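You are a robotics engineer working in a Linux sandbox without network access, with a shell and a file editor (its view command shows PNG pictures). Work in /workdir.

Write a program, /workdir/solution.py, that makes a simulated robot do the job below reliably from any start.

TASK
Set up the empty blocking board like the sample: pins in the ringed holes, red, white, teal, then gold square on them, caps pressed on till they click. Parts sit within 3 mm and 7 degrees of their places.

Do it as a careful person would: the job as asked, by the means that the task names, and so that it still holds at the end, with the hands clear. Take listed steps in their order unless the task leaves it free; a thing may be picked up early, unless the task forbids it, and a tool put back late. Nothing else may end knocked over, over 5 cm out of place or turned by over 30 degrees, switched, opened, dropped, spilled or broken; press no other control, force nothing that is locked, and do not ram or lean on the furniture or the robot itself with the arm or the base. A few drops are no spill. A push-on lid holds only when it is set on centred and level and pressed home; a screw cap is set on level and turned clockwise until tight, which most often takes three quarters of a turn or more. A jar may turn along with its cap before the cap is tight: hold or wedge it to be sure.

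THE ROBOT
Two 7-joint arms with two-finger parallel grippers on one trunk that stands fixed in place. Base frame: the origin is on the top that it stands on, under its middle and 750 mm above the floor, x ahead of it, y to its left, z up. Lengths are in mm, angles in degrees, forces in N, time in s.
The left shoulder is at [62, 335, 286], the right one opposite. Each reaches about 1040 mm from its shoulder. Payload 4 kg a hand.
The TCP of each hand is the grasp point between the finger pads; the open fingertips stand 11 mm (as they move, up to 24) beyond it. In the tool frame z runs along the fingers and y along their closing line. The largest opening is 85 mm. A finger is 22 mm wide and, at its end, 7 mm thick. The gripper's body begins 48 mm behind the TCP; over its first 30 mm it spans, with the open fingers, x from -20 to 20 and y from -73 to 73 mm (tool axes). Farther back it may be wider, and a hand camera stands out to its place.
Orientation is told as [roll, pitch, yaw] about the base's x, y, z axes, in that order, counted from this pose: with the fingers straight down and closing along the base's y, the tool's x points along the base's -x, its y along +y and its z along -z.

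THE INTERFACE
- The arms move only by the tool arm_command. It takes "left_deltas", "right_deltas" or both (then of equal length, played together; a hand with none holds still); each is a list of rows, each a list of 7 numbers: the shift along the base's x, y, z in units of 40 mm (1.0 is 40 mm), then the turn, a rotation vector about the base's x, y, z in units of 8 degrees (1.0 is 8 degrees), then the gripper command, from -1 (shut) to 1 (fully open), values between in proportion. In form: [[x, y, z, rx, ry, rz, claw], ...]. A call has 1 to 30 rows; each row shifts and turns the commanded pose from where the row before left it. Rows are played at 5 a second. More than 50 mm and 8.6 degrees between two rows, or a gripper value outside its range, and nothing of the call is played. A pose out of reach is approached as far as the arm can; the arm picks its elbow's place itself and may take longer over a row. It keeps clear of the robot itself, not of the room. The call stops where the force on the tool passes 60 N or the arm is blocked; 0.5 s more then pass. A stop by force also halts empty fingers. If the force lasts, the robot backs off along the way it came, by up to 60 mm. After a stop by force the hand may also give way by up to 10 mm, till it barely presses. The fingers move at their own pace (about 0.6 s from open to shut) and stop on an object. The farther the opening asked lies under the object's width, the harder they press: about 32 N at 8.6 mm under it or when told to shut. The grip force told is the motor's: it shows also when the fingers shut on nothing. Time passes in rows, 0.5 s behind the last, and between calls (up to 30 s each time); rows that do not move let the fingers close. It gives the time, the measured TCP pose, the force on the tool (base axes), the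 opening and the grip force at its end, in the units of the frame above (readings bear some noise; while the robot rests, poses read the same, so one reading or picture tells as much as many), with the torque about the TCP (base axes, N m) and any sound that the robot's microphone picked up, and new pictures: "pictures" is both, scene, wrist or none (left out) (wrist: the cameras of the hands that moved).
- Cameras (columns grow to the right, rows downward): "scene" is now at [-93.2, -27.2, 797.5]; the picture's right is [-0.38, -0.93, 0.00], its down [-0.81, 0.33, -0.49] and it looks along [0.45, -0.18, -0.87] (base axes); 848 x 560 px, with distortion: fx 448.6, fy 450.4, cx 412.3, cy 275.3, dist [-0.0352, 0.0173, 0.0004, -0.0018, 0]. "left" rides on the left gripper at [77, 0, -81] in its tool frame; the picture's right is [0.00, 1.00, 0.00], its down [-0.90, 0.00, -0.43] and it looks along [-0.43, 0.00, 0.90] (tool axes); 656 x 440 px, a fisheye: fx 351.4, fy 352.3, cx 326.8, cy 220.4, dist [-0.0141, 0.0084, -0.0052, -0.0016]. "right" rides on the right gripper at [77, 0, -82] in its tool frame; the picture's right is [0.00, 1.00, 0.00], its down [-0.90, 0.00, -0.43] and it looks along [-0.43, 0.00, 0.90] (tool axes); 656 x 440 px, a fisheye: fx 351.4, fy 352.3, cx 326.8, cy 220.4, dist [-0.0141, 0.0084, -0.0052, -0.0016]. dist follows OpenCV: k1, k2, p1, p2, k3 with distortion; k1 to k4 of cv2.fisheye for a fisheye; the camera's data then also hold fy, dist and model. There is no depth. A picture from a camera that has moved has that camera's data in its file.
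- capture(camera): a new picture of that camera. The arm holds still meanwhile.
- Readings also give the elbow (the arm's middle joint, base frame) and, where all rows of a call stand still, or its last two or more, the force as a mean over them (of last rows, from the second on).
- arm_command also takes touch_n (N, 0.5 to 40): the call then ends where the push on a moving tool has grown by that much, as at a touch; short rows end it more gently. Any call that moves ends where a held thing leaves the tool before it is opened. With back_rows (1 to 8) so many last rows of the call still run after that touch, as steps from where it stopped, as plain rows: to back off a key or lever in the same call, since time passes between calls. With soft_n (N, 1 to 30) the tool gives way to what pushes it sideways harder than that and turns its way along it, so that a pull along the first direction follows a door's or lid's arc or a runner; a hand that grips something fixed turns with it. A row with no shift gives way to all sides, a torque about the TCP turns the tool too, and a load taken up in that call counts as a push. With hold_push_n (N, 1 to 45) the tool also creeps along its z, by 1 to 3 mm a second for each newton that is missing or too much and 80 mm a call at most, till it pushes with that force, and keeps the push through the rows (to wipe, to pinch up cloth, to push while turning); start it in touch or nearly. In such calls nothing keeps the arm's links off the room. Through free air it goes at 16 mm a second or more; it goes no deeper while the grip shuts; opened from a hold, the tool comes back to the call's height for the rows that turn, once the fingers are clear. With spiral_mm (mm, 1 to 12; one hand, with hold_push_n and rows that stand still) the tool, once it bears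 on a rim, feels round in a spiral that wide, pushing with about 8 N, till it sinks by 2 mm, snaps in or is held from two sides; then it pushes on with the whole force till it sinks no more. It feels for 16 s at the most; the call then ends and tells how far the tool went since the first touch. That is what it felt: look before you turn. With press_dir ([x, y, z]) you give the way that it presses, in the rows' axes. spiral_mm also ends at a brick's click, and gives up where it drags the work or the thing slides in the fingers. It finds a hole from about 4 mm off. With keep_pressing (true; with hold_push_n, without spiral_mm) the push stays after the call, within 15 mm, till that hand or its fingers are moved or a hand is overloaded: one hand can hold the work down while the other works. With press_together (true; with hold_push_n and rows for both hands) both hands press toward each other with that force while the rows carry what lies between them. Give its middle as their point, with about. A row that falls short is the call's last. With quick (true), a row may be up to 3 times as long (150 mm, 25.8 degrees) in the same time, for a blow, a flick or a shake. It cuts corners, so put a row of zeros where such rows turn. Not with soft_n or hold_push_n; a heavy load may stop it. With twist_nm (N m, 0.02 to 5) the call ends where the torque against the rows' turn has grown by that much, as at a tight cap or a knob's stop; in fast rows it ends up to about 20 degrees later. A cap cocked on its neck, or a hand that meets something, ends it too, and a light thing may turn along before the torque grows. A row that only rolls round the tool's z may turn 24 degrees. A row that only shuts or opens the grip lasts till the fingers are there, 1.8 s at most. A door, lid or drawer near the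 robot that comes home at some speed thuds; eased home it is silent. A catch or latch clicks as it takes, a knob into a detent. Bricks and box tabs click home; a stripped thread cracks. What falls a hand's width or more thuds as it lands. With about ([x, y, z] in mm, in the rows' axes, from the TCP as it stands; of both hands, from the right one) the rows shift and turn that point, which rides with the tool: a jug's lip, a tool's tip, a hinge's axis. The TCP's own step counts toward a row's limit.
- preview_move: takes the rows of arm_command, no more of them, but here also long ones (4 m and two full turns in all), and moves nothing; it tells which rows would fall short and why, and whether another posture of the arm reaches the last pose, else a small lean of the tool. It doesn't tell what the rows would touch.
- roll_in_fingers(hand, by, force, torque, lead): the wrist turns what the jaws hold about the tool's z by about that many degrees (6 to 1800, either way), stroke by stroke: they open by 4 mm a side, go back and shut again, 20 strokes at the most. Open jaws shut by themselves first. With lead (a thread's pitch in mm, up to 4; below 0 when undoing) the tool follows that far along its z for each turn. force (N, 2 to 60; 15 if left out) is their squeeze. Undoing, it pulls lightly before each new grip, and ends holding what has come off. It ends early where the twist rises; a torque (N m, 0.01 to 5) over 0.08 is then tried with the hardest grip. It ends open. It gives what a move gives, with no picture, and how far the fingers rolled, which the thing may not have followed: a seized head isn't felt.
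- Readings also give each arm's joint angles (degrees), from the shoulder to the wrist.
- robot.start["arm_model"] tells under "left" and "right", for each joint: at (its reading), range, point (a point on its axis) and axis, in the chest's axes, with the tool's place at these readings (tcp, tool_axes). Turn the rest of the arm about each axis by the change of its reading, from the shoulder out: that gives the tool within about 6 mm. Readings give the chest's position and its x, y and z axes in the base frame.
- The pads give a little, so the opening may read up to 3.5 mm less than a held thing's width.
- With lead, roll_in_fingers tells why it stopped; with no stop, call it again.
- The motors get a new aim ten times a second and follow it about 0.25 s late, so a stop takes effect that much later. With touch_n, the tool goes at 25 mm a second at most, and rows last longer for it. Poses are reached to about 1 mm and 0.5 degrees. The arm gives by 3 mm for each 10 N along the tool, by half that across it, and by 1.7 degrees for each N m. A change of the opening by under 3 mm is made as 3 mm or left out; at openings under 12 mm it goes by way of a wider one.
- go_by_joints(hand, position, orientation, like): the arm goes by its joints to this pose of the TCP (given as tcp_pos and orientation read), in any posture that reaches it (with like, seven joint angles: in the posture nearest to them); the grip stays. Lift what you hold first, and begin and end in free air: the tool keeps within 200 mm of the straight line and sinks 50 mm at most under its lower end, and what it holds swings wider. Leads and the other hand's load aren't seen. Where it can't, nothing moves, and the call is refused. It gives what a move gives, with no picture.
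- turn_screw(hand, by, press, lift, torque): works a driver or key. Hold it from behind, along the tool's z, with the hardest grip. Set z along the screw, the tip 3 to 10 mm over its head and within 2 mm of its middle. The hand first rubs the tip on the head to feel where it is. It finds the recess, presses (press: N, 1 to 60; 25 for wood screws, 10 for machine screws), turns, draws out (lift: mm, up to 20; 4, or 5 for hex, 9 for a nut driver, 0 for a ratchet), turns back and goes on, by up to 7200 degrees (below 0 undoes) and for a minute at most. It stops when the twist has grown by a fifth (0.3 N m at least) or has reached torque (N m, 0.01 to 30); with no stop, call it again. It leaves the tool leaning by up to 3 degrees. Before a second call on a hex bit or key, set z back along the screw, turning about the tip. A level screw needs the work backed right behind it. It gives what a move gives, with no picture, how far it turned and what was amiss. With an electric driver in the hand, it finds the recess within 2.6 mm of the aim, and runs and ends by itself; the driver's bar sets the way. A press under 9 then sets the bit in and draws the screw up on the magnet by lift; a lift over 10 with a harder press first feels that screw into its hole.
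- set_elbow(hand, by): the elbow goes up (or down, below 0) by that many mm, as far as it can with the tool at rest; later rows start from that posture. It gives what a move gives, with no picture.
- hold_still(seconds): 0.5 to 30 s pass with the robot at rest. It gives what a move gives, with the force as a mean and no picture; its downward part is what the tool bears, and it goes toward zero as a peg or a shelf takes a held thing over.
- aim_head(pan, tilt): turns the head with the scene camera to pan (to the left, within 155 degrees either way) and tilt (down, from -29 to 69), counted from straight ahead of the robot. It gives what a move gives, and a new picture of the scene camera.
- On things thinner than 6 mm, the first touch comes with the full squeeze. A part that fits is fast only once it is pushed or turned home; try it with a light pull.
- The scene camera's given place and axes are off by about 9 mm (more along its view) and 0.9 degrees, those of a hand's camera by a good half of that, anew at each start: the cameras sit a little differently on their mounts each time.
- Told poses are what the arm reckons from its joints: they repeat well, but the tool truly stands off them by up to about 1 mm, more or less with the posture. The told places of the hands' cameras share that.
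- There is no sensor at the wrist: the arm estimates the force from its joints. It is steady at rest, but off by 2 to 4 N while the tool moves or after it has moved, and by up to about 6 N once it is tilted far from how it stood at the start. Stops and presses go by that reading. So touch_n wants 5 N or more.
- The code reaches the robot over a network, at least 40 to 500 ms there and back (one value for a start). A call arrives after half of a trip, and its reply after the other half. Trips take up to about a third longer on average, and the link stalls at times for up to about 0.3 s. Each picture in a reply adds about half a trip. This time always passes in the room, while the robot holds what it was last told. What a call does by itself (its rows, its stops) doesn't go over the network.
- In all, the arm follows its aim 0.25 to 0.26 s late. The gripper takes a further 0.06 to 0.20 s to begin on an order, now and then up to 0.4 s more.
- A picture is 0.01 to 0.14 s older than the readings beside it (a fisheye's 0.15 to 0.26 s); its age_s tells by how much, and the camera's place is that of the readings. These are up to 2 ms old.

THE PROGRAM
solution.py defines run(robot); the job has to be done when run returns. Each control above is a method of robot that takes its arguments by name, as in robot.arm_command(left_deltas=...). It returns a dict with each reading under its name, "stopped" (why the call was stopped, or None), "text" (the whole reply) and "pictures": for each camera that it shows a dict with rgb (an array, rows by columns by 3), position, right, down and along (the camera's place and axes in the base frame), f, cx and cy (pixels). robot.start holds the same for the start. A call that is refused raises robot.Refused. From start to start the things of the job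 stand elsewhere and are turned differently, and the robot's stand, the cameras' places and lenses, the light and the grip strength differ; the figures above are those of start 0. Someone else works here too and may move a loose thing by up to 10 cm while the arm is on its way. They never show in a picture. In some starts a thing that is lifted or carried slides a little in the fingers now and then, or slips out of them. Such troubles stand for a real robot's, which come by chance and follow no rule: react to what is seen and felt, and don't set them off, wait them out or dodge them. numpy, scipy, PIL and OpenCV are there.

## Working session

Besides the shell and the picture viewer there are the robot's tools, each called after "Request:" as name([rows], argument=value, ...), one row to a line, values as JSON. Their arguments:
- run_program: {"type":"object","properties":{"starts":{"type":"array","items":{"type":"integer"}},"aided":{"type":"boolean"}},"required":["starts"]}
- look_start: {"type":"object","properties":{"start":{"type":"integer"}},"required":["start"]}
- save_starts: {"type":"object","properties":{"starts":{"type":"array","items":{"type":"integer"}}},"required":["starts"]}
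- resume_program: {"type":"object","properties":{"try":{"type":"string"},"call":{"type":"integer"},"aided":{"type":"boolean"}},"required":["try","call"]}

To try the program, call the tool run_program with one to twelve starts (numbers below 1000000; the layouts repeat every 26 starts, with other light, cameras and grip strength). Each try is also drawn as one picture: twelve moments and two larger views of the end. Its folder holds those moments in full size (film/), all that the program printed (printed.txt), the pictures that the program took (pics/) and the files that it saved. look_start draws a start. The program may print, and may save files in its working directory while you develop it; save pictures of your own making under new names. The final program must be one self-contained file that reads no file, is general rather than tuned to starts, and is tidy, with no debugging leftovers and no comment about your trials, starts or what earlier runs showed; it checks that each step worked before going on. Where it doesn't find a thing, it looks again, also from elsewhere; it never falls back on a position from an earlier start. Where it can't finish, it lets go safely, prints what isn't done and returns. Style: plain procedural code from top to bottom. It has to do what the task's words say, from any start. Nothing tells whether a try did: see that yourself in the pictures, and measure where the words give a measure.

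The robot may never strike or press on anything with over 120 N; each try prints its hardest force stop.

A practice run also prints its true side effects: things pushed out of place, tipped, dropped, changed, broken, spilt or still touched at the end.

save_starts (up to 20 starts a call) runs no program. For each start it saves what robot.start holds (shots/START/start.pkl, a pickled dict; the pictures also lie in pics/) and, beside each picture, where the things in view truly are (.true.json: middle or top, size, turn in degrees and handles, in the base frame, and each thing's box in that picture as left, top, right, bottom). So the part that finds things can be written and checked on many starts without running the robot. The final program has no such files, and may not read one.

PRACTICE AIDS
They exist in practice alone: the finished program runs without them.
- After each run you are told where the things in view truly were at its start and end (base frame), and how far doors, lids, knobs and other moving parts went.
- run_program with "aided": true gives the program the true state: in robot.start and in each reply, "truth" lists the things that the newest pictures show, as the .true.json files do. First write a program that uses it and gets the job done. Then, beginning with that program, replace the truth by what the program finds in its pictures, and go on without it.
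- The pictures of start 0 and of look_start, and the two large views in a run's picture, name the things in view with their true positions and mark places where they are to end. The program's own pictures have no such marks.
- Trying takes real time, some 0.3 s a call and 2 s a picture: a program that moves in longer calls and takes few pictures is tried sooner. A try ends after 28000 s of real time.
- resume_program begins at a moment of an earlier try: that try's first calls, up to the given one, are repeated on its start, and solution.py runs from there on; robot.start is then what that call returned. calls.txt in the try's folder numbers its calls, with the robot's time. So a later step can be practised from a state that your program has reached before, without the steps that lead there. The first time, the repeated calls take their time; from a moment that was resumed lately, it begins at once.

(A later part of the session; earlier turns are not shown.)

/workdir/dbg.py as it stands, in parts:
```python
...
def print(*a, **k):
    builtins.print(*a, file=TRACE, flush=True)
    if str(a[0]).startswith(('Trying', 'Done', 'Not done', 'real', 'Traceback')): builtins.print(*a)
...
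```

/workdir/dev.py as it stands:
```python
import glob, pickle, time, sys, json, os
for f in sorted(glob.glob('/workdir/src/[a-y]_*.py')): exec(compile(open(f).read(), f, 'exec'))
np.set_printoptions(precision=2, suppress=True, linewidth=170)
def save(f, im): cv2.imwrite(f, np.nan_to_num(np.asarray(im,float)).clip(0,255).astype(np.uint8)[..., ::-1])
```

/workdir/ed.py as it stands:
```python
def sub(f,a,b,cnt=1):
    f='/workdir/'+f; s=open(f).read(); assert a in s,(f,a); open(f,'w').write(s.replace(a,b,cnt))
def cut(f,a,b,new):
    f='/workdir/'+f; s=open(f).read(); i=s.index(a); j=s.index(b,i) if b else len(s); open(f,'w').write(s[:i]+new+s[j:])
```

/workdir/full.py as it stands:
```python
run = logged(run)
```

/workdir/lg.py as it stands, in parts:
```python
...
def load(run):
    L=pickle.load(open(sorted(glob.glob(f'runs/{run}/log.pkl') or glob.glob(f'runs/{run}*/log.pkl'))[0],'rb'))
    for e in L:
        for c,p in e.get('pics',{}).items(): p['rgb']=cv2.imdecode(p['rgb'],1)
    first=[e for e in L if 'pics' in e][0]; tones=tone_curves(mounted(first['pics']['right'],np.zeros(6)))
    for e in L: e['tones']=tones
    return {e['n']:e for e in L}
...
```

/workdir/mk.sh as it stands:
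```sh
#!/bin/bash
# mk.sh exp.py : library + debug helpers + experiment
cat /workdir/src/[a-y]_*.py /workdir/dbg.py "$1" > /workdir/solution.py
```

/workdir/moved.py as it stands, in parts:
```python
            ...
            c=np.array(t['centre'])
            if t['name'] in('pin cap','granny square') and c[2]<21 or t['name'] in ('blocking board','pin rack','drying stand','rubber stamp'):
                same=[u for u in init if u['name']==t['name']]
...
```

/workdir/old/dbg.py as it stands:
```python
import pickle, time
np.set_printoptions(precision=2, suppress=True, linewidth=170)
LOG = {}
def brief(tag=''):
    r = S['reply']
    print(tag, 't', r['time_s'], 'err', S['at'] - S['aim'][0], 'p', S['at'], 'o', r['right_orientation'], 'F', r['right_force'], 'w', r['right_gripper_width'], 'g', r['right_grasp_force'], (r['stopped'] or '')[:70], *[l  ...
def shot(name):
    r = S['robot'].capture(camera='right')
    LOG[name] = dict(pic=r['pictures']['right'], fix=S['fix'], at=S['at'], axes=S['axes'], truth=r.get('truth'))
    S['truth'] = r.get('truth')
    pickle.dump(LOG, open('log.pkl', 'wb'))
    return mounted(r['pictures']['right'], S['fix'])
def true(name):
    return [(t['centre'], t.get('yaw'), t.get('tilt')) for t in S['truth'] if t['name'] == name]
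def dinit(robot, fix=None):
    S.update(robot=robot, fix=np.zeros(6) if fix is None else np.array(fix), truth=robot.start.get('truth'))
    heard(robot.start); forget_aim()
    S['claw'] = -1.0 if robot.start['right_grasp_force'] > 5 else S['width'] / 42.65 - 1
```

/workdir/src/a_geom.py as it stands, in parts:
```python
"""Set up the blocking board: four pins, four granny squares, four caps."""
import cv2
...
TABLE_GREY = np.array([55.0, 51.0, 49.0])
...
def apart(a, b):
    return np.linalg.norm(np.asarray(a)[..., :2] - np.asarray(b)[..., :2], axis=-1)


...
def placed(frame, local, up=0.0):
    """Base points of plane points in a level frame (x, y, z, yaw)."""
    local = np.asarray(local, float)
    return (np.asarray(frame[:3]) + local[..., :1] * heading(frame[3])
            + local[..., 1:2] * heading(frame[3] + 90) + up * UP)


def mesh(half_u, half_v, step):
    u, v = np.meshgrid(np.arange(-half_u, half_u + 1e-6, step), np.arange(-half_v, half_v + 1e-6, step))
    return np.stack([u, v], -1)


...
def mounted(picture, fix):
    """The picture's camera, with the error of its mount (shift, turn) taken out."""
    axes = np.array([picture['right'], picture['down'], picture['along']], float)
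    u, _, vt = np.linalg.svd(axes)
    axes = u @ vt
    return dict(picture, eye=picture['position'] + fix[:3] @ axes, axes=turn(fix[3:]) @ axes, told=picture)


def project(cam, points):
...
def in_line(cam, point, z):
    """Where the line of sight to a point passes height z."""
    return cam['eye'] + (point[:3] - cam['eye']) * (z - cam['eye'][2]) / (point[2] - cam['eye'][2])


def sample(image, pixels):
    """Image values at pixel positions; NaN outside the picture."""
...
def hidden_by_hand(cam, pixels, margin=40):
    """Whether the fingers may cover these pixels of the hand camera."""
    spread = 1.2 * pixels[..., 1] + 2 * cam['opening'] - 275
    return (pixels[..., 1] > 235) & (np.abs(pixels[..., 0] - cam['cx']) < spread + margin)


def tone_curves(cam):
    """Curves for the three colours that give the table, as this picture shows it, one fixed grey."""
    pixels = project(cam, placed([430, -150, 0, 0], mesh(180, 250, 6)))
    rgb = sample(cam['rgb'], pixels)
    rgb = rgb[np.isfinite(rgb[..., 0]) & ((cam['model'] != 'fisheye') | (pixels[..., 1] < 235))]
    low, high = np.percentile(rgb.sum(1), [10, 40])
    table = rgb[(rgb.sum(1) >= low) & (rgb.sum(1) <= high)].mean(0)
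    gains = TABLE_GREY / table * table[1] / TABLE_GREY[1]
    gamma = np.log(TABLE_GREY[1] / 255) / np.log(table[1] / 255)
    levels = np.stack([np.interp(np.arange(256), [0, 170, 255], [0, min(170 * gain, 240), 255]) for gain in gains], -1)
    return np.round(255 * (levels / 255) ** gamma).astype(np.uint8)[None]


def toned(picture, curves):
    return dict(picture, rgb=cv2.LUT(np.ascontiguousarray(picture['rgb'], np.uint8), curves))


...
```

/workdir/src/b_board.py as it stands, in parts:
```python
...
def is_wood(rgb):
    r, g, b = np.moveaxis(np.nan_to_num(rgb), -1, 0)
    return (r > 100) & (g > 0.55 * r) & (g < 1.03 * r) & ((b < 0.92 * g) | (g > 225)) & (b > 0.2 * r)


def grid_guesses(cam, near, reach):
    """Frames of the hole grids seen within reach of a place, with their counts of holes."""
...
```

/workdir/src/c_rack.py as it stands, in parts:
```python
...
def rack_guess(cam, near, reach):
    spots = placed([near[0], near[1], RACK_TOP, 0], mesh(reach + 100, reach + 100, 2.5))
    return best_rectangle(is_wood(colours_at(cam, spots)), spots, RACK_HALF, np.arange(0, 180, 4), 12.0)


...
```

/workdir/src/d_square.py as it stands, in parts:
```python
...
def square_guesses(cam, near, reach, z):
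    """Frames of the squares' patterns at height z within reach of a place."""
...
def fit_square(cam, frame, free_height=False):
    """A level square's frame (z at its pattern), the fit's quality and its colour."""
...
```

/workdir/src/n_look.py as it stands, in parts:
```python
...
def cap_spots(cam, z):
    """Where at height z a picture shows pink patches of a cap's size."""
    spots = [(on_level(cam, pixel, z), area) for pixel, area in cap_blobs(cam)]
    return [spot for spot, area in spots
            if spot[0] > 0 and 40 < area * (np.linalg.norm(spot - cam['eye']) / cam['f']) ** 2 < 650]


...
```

View /tmp/a.png

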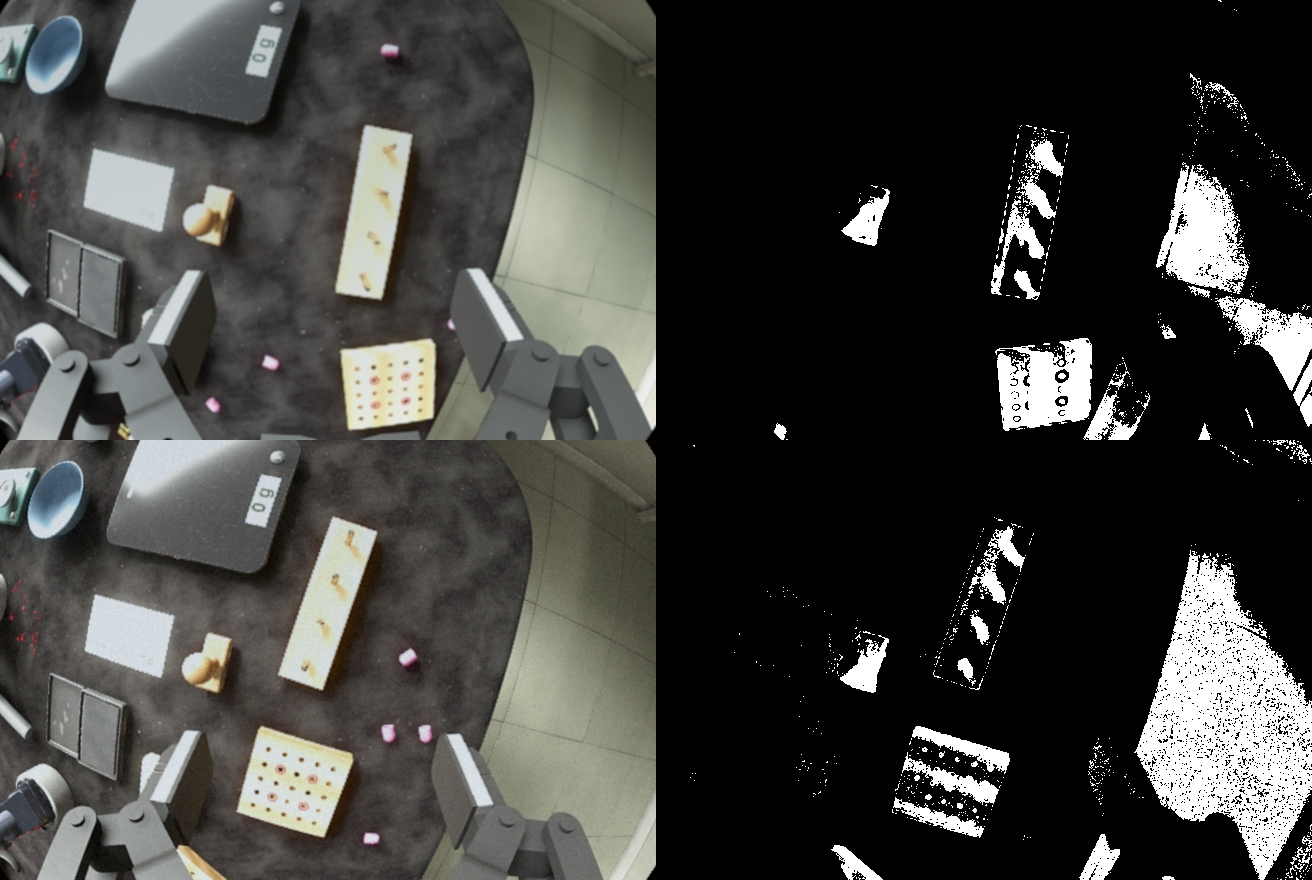

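Request:
save_starts(starts=[1001,1002,1003,1004,1005,1006,1007,1008,1009,1010,1011,1012,1013,1014,1015,1016,1017,1018,1019,1020])

```text
shots/1001: start.pkl, pics/000_scene.true.json, pics/000_right.true.json, pics/000_left.true.json
shots/1002: start.pkl, pics/000_scene.true.json, pics/000_right.true.json, pics/000_left.true.json
shots/1003: start.pkl, pics/000_scene.true.json, pics/000_right.true.json, pics/000_left.true.json
shots/1004: start.pkl, pics/000_scene.true.json, pics/000_right.true.json, pics/000_left.true.json
shots/1005: start.pkl, pics/000_scene.true.json, pics/000_right.true.json, pics/000_left.true.json
shots/1006: start.pkl, pics/000_scene.true.json, pics/000_right.true.json, pics/000_left.true.json
shots/1007: start.pkl, pics/000_scene.true.json, pics/000_right.true.json, pics/000_left.true.json
shots/1008: start.pkl, pics/000_scene.true.json, pics/000_right.true.json, pics/000_left.true.json
shots/1009: start.pkl, pics/000_scene.true.json, pics/000_right.true.json, pics/000_left.true.json
shots/1010: start.pkl, pics/000_scene.true.json, pics/000_right.true.json, pics/000_left.true.json
shots/1011: start.pkl, pics/000_scene.true.json, pics/000_right.true.json, pics/000_left.true.json
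shots/1012: start.pkl, pics/000_scene.true.json, pics/000_right.true.json, pics/000_left.true.json
shots/1013: start.pkl, pics/000_scene.true.json, pics/000_right.true.json, pics/000_left.true.json
shots/1014: start.pkl, pics/000_scene.true.json, pics/000_right.true.json, pics/000_left.true.json
shots/1015: start.pkl, pics/000_scene.true.json, pics/000_right.true.json, pics/000_left.true.json
shots/1016: start.pkl, pics/000_scene.true.json, pics/000_right.true.json, pics/000_left.true.json
shots/1017: start.pkl, pics/000_scene.true.json, pics/000_right.true.json, pics/000_left.true.json
shots/1018: start.pkl, pics/000_scene.true.json, pics/000_right.true.json, pics/000_left.true.json
shots/1019: start.pkl, pics/000_scene.true.json, pics/000_right.true.json, pics/000_left.true.json
shots/1020: start.pkl, pics/000_scene.true.json, pics/000_right.true.json, pics/000_left.true.json
```

```bash
cd /workdir; ls shots | tr '\n' ' '; ls shots/1001 shots/1001/pics
```

```text
0 1 10 1001 1002 1003 1004 1005 1006 1007 1008 1009 1010 1011 1012 1013 1014 1015 1016 1017 1018 1019 1020 11 12 13 14 15 16 17 18 19 2 20 21 22 23 24 25 3 4 5 6 7 8 9 shots/1001:
pics
start.pkl

shots/1001/pics:
000_left.json
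000_left.png
000_left.true.json
000_right.json
000_right.png
000_right.true.json
000_scene.json
000_scene.png
000_scene.true.json
```

Request:
save_starts(starts=[1021,1022,1023,1024,1025,1026,1027,1028,1029,1030,1031,1032,1033,1034,1035,1036,1037,1038,1039,1040])

```text
shots/1021: start.pkl, pics/000_scene.true.json, pics/000_right.true.json, pics/000_left.true.json
shots/1022: start.pkl, pics/000_scene.true.json, pics/000_right.true.json, pics/000_left.true.json
shots/1023: start.pkl, pics/000_scene.true.json, pics/000_right.true.json, pics/000_left.true.json
shots/1024: start.pkl, pics/000_scene.true.json, pics/000_right.true.json, pics/000_left.true.json
shots/1025: start.pkl, pics/000_scene.true.json, pics/000_right.true.json, pics/000_left.true.json
shots/1026: start.pkl, pics/000_scene.true.json, pics/000_right.true.json, pics/000_left.true.json
shots/1027: start.pkl, pics/000_scene.true.json, pics/000_right.true.json, pics/000_left.true.json
shots/1028: start.pkl, pics/000_scene.true.json, pics/000_right.true.json, pics/000_left.true.json
shots/1029: start.pkl, pics/000_scene.true.json, pics/000_right.true.json, pics/000_left.true.json
shots/1030: start.pkl, pics/000_scene.true.json, pics/000_right.true.json, pics/000_left.true.json
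shots/1031: start.pkl, pics/000_scene.true.json, pics/000_right.true.json, pics/000_left.true.json
shots/1032: start.pkl, pics/000_scene.true.json, pics/000_right.true.json, pics/000_left.true.json
shots/1033: start.pkl, pics/000_scene.true.json, pics/000_right.true.json, pics/000_left.true.json
shots/1034: start.pkl, pics/000_scene.true.json, pics/000_right.true.json, pics/000_left.true.json
shots/1035: start.pkl, pics/000_scene.true.json, pics/000_right.true.json, pics/000_left.true.json
shots/1036: start.pkl, pics/000_scene.true.json, pics/000_right.true.json, pics/000_left.true.json
shots/1037: start.pkl, pics/000_scene.true.json, pics/000_right.true.json, pics/000_left.true.json
shots/1038: start.pkl, pics/000_scene.true.json, pics/000_right.true.json, pics/000_left.true.json
shots/1039: start.pkl, pics/000_scene.true.json, pics/000_right.true.json, pics/000_left.true.json
shots/1040: start.pkl, pics/000_scene.true.json, pics/000_right.true.json, pics/000_left.true.json
```

Request:
save_starts(starts=[1041,1042,1043,1044,1045,1046,1047,1048,1049,1050,1051,1052,1053,1054,1055,1056,1057,1058,1059,1060])

```text
shots/1041: start.pkl, pics/000_scene.true.json, pics/000_right.true.json, pics/000_left.true.json
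shots/1042: start.pkl, pics/000_scene.true.json, pics/000_right.true.json, pics/000_left.true.json
shots/1043: start.pkl, pics/000_scene.true.json, pics/000_right.true.json, pics/000_left.true.json
shots/1044: start.pkl, pics/000_scene.true.json, pics/000_right.true.json, pics/000_left.true.json
shots/1045: start.pkl, pics/000_scene.true.json, pics/000_right.true.json, pics/000_left.true.json
shots/1046: start.pkl, pics/000_scene.true.json, pics/000_right.true.json, pics/000_left.true.json
shots/1047: start.pkl, pics/000_scene.true.json, pics/000_right.true.json, pics/000_left.true.json
shots/1048: start.pkl, pics/000_scene.true.json, pics/000_right.true.json, pics/000_left.true.json
shots/1049: start.pkl, pics/000_scene.true.json, pics/000_right.true.json, pics/000_left.true.json
shots/1050: start.pkl, pics/000_scene.true.json, pics/000_right.true.json, pics/000_left.true.json
shots/1051: start.pkl, pics/000_scene.true.json, pics/000_right.true.json, pics/000_left.true.json
shots/1052: start.pkl, pics/000_scene.true.json, pics/000_right.true.json, pics/000_left.true.json
shots/1053: start.pkl, pics/000_scene.true.json, pics/000_right.true.json, pics/000_left.true.json
shots/1054: start.pkl, pics/000_scene.true.json, pics/000_right.true.json, pics/000_left.true.json
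shots/1055: start.pkl, pics/000_scene.true.json, pics/000_right.true.json, pics/000_left.true.json
shots/1056: start.pkl, pics/000_scene.true.json, pics/000_right.true.json, pics/000_left.true.json
shots/1057: start.pkl, pics/000_scene.true.json, pics/000_right.true.json, pics/000_left.true.json
shots/1058: start.pkl, pics/000_scene.true.json, pics/000_right.true.json, pics/000_left.true.json
shots/1059: start.pkl, pics/000_scene.true.json, pics/000_right.true.json, pics/000_left.true.json
shots/1060: start.pkl, pics/000_scene.true.json, pics/000_right.true.json, pics/000_left.true.json
```

Request:
save_starts(starts=[1061,1062,1063,1064,1065,1066,1067,1068,1069,1070,1071,1072,1073,1074,1075,1076,1077,1078,1079,1080])

```text
shots/1061: start.pkl, pics/000_scene.true.json, pics/000_right.true.json, pics/000_left.true.json
shots/1062: start.pkl, pics/000_scene.true.json, pics/000_right.true.json, pics/000_left.true.json
shots/1063: start.pkl, pics/000_scene.true.json, pics/000_right.true.json, pics/000_left.true.json
shots/1064: start.pkl, pics/000_scene.true.json, pics/000_right.true.json, pics/000_left.true.json
shots/1065: start.pkl, pics/000_scene.true.json, pics/000_right.true.json, pics/000_left.true.json
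shots/1066: start.pkl, pics/000_scene.true.json, pics/000_right.true.json, pics/000_left.true.json
shots/1067: start.pkl, pics/000_scene.true.json, pics/000_right.true.json, pics/000_left.true.json
shots/1068: start.pkl, pics/000_scene.true.json, pics/000_right.true.json, pics/000_left.true.json
shots/1069: start.pkl, pics/000_scene.true.json, pics/000_right.true.json, pics/000_left.true.json
shots/1070: start.pkl, pics/000_scene.true.json, pics/000_right.true.json, pics/000_left.true.json
shots/1071: start.pkl, pics/000_scene.true.json, pics/000_right.true.json, pics/000_left.true.json
shots/1072: start.pkl, pics/000_scene.true.json, pics/000_right.true.json, pics/000_left.true.json
shots/1073: start.pkl, pics/000_scene.true.json, pics/000_right.true.json, pics/000_left.true.json
shots/1074: start.pkl, pics/000_scene.true.json, pics/000_right.true.json, pics/000_left.true.json
shots/1075: start.pkl, pics/000_scene.true.json, pics/000_right.true.json, pics/000_left.true.json
shots/1076: start.pkl, pics/000_scene.true.json, pics/000_right.true.json, pics/000_left.true.json
shots/1077: start.pkl, pics/000_scene.true.json, pics/000_right.true.json, pics/000_left.true.json
shots/1078: start.pkl, pics/000_scene.true.json, pics/000_right.true.json, pics/000_left.true.json
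shots/1079: start.pkl, pics/000_scene.true.json, pics/000_right.true.json, pics/000_left.true.json
shots/1080: start.pkl, pics/000_scene.true.json, pics/000_right.true.json, pics/000_left.true.json
```

```bash
cd /workdir; cat > t36.py <<'E'
from dev import *
def starts():
    seen={}
    for f in glob.glob('shots/*/pics/000_right.png')+sorted(glob.glob('runs/*/pics/000_right.png')):
        k=int(f.split('/')[1].split('start')[-1].split('_')[0]) if f.split('/')[1].split('start')[-1].split('_')[0].isdigit() else None
        if k is None or k in seen: continue
        j=json.load(open(f[:-4]+'.json')); j['rgb']=cv2.imread(f)[...,::-1].copy(); seen[k]=j
    return dict(sorted(seen.items()))
if __name__=='__main__':
    rows=[]
    for k,p in starts().items():
        cam=mounted(p,np.zeros(6)); t=tone_curves(cam)
        blur=cv2.GaussianBlur(p['rgb'],(0,0),1.5).reshape(-1,3)
        top=np.percentile(blur,99.7,axis=0)
        table=[int(np.argmax(t[0,:,c]>=TABLE_GREY[c])) for c in range(3)]
        rows.append([k,*top,*table])
    rows=np.array(rows); print(len(rows)); np.save('cams.npy',rows)
    for c,name in ((1,'topR'),(2,'topG'),(3,'topB'),(5,'table')):
        o=np.argsort(rows[:,c]); print(name,np.percentile(rows[:,c],[0,5,25,50,75,95,100]),'low',rows[o[:8],0].astype(int),'high',rows[o[-8:],0].astype(int))
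    for name,v in (('r/g',rows[:,4]/rows[:,5]),('b/g',rows[:,6]/rows[:,5]),('table/top',rows[:,5]/rows[:,1:4].max(1))):
        o=np.argsort(v); print(name,np.percentile(v,[0,5,25,50,75,95,100]),'low',rows[o[:8],0].astype(int),'high',rows[o[-8:],0].astype(int))
E
python t36.py
```

```text
201
topR [200. 219. 240. 254. 255. 255. 255.] low [ 609  612 1065  224 1072  306  403    9] high [1069 1056 1057 1059 1058 1061 1075 1078]
topG [198. 223. 237. 254. 255. 255. 255.] low [ 609 1065  403  612  224 1052 1072  528] high [1063 1041 1046 1050 1049 1048 1075 1078]
topB [189. 214. 235. 252. 254. 255. 255.] low [ 528  609 1065   11 1009 1030 1052  224] high [1063 1041 1043 1046 1049 1050 1053 1018]
table [27. 37. 45. 52. 58. 70. 78.] low [1073  412  224    1  403 1003 1040  528] high [1046 1032 1015  510 1053  536  230  103]
r/g [0.96 1.03 1.08 1.11 1.14 1.19 1.28] low [ 608 1025  523    3 1056  536 1080 1061] high [ 227 1030 1076  113  216 1045 1066    5]
b/g [0.82 0.88 0.91 0.94 0.97 1.02 1.09] low [   5  524 1074  521  222 1066  113 1045] high [ 508    9 1024  608 1056  306  604 1003]
table/top [0.12 0.15 0.18 0.21 0.23 0.27 0.31] low [1073  412    1 1003  601  111 1040 1062] high [1032 1015  510 1024 1053  536  230  103]
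```

```bash
cd /workdir; python - <<'E'
import json
j=json.load(open('shots/1001/pics/000_left.true.json')); print(str(j)[:500])
E
cat > t37.py <<'E'
from dev import *
def one(f):
    p=json.load(open(f[:-4]+'.json')); p['rgb']=cv2.imread(f)[...,::-1].copy(); p['opening']=85
    T=json.load(open(f[:-4]+'.true.json')); T=T if isinstance(T,list) else T['things']
    cam=mounted(toned(p,tone_curves(mounted(p,np.zeros(6)))),np.zeros(6))
    def vis(t,m=0):
        px=project(cam,np.array(t['centre'],float)+np.array([[m,0,0],[-m,0,0],[0,m,0],[0,-m,0]]))
        return (px>8).all() and (px[:,0]<648).all() and (px[:,1]<432).all() and not hidden_by_hand(cam,px,20).any()
    out=[]
    for t in T:
        c=np.array(t['centre'],float)
        if t['name']=='pin rack' and vis(t,60):
            s,fr=rack_guess(cam,c,150); out.append(('rack',s*(apart(fr,c)<25)))
        if t['name']=='blocking board' and vis(t,55):
            g=[n for n,fr in grid_guesses(cam,c,40) if apart(in_line(cam,fr,22),c)<20]; out.append(('board',max(g+[0])))
        if t['name']=='pin cap' and vis(t,10):
            out.append(('cap',float(any(apart(s,c)<20 for s in cap_spots(cam,7)))))
    sq=[t for t in T if t['name']=='granny square' and vis(t,30)]
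    if len(sq)==4:
        fits=[fit_square(cam,g) for g in square_guesses(cam,np.mean([t['centre'] for t in sq],0),90,21.3)[:4]]
        out.append(('names',float(len({f[2] for f in fits})==4))); out.append(('quality',min([f[1] for f in fits]+[1])))
    return [(k,f.split('/')[1]+f[-8:-7].replace('i','R').replace('l','L'),v) for k,v in out]
if __name__=='__main__':
    from multiprocessing import Pool
    cv2.setNumThreads(1)
    files=sorted(glob.glob('shots/*/pics/000_right.png')+glob.glob('shots/*/pics/000_left.png'))
    R=[r for rs in Pool(2).map(one,files) for r in rs]
    for k in ('rack','board','cap','names','quality'):
        v=sorted([(r[2],r[1]) for r in R if r[0]==k]); print(k,len(v),'mean %.3f'%np.mean([x[0] for x in v]),[(round(float(a),2),b) for a,b in v[:14]])
E
time OMP_NUM_THREADS=1 OPENBLAS_NUM_THREADS=1 python t37.py
```

```text
{'time_s': 0.0, 'things': [{'name': 'blocking board', 'centre': [444.0, -227.0, 11.0], 'size': [110.0, 110.0, 22.0], 'yaw': -41.0, 'tilt': 0, 'foot_top_z': [0.0, 22.0], 'box': [45, -29, 188, 139]}, {'name': 'blocking pin', 'centre': [459.0, -41.0, 36.0], 'size': [6.0, 6.0, 64.0], 'yaw': 35.0, 'tilt': 0, 'foot_top_z': [4.0, 68.0], 'box': [261, 46, 277, 56]}, {'name': 'blocking pin', 'centre': [496.0, -15.0, 36.0], 'size': [6.0, 6.0, 64.0], 'yaw': 35.0, 'tilt': 0, 'foot_top_z': [4.0, 68.0], 'box':
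rack 104 mean 0.919 [(0.0, '1080R'), (0.0, '13R'), (0.56, '1014R'), (0.72, '9R'), (0.82, '1020R'), (0.85, '1078R'), (0.86, '1027R'), (0.86, '1062R'), (0.87, '4L'), (0.87, '1038R'), (0.88, '1052R'), (0.88, '15R'), (0.88, '1036R'), (0.88, '1010R')]
board 142 mean 28.012 [(11.0, '1024L'), (14.0, '1046L'), (17.0, '6L'), (23.95, '1017L'), (25.0, '1020L'), (25.0, '13L'), (25.05, '1065R'), (25.3, '1080R'), (25.95, '1021L'), (25.95, '1053L'), (25.95, '1064L'), (26.0, '1001L'), (26.0, '1027L'), (26.0, '1047L')]
cap 536 mean 0.989 [(0.0, '1004L'), (0.0, '1015L'), (0.0, '1015L'), (0.0, '1017R'), (0.0, '1052R'), (0.0, '9R'), (1.0, '0L'), (1.0, '0L'), (1.0, '0R'), (1.0, '0R'), (1.0, '0R'), (1.0, '1001L'), (1.0, '1001L'), (1.0, '1001R')]
names 6 mean 1.000 [(1.0, '1029L'), (1.0, '1055L'), (1.0, '1066L'), (1.0, '1068L'), (1.0, '2R'), (1.0, '6L')]
quality 6 mean 0.748 [(0.68, '6L'), (0.73, '1029L'), (0.75, '1055L'), (0.75, '1068L'), (0.75, '1066L'), (0.82, '2R')]
real	1m27.008s
user	2m31.782s
sys	0m7.748s
```

```bash
cd /workdir; grep -n "def tone_curves" -A13 src/a_geom.py; cat > p1.py <<'E'
from ed import *
cut('src/a_geom.py','def tone_curves','def toned','''def tone_curves(cam):
    """Curves for the three colours that make this picture's highlights white and give its table one fixed grey."""
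    white = max(np.percentile(cv2.blur(cam['rgb'], (5, 5)).max(-1), 99.5), 200)
    stretched = np.minimum(np.arange(256) * 255 / white, 255)
    pixels = project(cam, placed([430, -150, 0, 0], mesh(180, 250, 6)))
    rgb = sample(cam['rgb'], pixels) * 255 / white
    rgb = rgb[np.isfinite(rgb[..., 0]) & ((cam['model'] != 'fisheye') | (pixels[..., 1] < 235))]
    low, high = np.percentile(rgb.sum(1), [10, 40])
    table = rgb[(rgb.sum(1) >= low) & (rgb.sum(1) <= high)].mean(0)
    gains = TABLE_GREY / table * table[1] / TABLE_GREY[1]
    gamma = np.log(TABLE_GREY[1] / 255) / np.log(table[1] / 255)
    levels = np.stack([np.interp(stretched, [0, 170, 255], [0, min(170 * gain, 240), 255]) for gain in gains], -1)
    return np.round(255 * (levels / 255) ** gamma).astype(np.uint8)[None]


''')
sub('src/b_board.py','''    return (r > 100) & (g > 0.55 * r) & (g < 1.03 * r) & ((b < 0.92 * g) | (g > 225)) & (b > 0.2 * r)
''','''    burnt_out = np.minimum(r, g) > 205
    return burnt_out | (r > 100) & (g > 0.55 * r) & (g < 1.03 * r) & (b < 0.92 * g) & (b > 0.2 * r)
''')
E
grep -q "stretched" src/a_geom.py || python p1.py; time OMP_NUM_THREADS=1 OPENBLAS_NUM_THREADS=1 python t37.py; cat > t38.py <<'E'
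from dev import *
ims=[]
for k in sys.argv[1:]:
    f='shots/%s/pics/000_%s.png'%(k[:-1],'left' if k[-1]=='L' else 'right')
    p=json.load(open(f[:-4]+'.json')); p['rgb']=cv2.imread(f)[...,::-1].copy()
    cam=toned(p,tone_curves(mounted(p,np.zeros(6)))); im=cv2.resize(cam['rgb'],None,fx=.66,fy=.66,interpolation=cv2.INTER_AREA)
    cv2.putText(im,k,(4,14),0,.5,(255,255,0),1); ims.append(im)
while len(ims)%3: ims.append(ims[0]*0)
save('/tmp/a.png',np.vstack([np.hstack(ims[i:i+3]) for i in range(0,len(ims),3)]))
E
python t38.py 1080R 13R 1014R 1024L 1046L 6L 1004L 1015L 1017R
```

```text
140:def tone_curves(cam):
141-    """Curves for the three colours that give the table, as this picture shows it, one fixed grey."""
142-    pixels = project(cam, placed([430, -150, 0, 0], mesh(180, 250, 6)))
143-    rgb = sample(cam['rgb'], pixels)
144-    rgb = rgb[np.isfinite(rgb[..., 0]) & ((cam['model'] != 'fisheye') | (pixels[..., 1] < 235))]
145-    low, high = np.percentile(rgb.sum(1), [10, 40])
146-    table = rgb[(rgb.sum(1) >= low) & (rgb.sum(1) <= high)].mean(0)
147-    gains = TABLE_GREY / table * table[1] / TABLE_GREY[1]
148-    gamma = np.log(TABLE_GREY[1] / 255) / np.log(table[1] / 255)
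149-    levels = np.stack([np.interp(np.arange(256), [0, 170, 255], [0, min(170 * gain, 240), 255]) for gain in gains], -1)
150-    return np.round(255 * (levels / 255) ** gamma).astype(np.uint8)[None]
151-
152-
153-def toned(picture, curves):
rack 104 mean 0.945 [(0.83, '1020R'), (0.85, '1078R'), (0.86, '1062R'), (0.87, '4L'), (0.87, '1014R'), (0.87, '1027R'), (0.88, '15R'), (0.88, '1060L'), (0.88, '18R'), (0.89, '13R'), (0.89, '1036R'), (0.89, '1009L'), (0.89, '1070R'), (0.89, '1049R')]
board 142 mean 28.179 [(11.0, '1024L'), (14.0, '1046L'), (17.0, '6L'), (24.0, '1017L'), (25.0, '1020L'), (25.0, '13L'), (26.0, '1001L'), (26.0, '1021L'), (26.0, '1027L'), (26.0, '1047L'), (26.0, '1053L'), (26.0, '1064L'), (26.0, '18L'), (26.0, '22L')]
cap 536 mean 0.989 [(0.0, '1004L'), (0.0, '1015L'), (0.0, '1015L'), (0.0, '1017R'), (0.0, '1052R'), (0.0, '9R'), (1.0, '0L'), (1.0, '0L'), (1.0, '0R'), (1.0, '0R'), (1.0, '0R'), (1.0, '1001L'), (1.0, '1001L'), (1.0, '1001R')]
names 6 mean 1.000 [(1.0, '1029L'), (1.0, '1055L'), (1.0, '1066L'), (1.0, '1068L'), (1.0, '2R'), (1.0, '6L')]
quality 6 mean 0.748 [(0.68, '6L'), (0.73, '1029L'), (0.75, '1055L'), (0.75, '1068L'), (0.75, '1066L'), (0.82, '2R')]
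real	1m25.655s
user	2m31.650s
sys	0m7.468s
```

View /tmp/a.png

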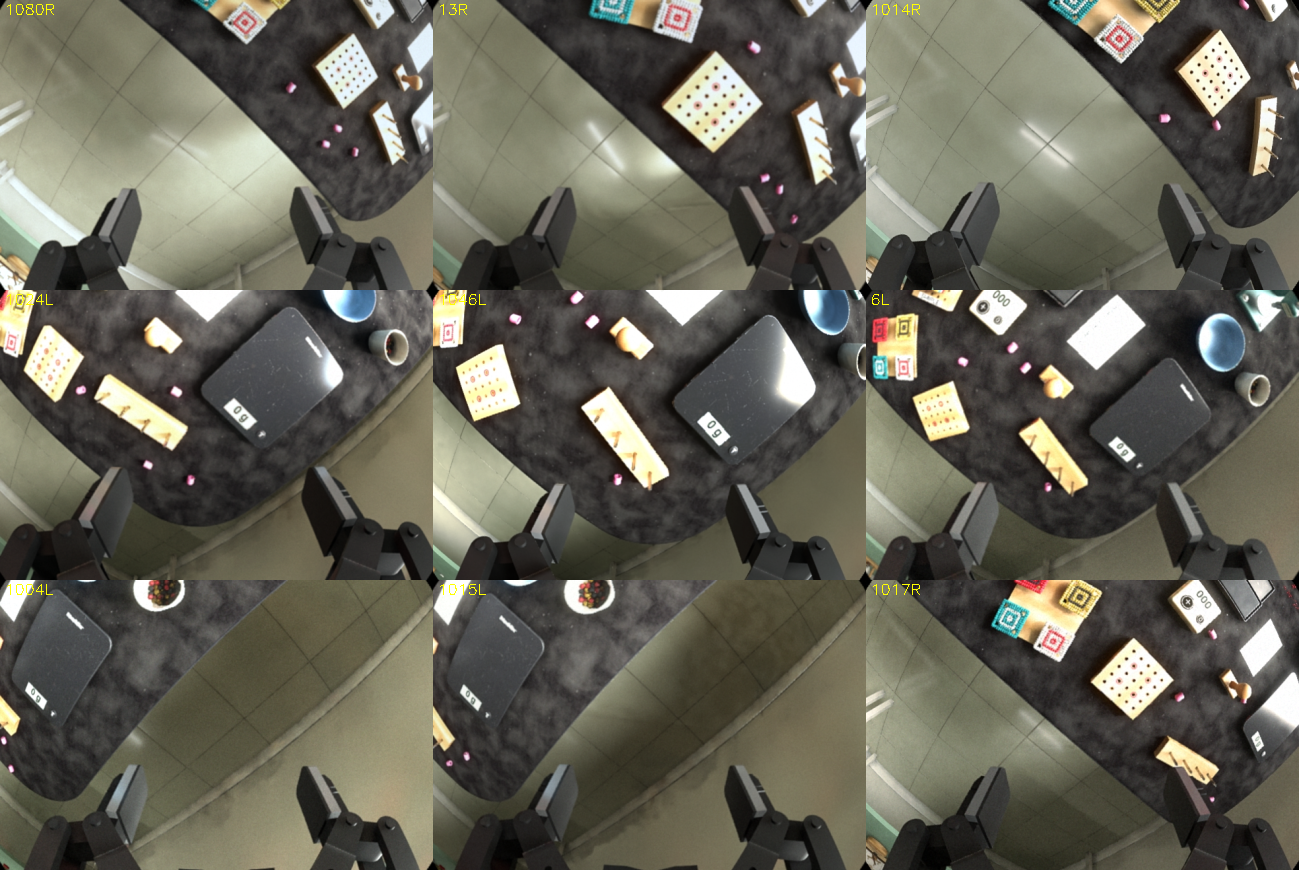

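```bash
cd /workdir; ./mk.sh full.py; python -c "
import ast;ast.parse(open('solution.py').read())"
```

```text
(no output)
```

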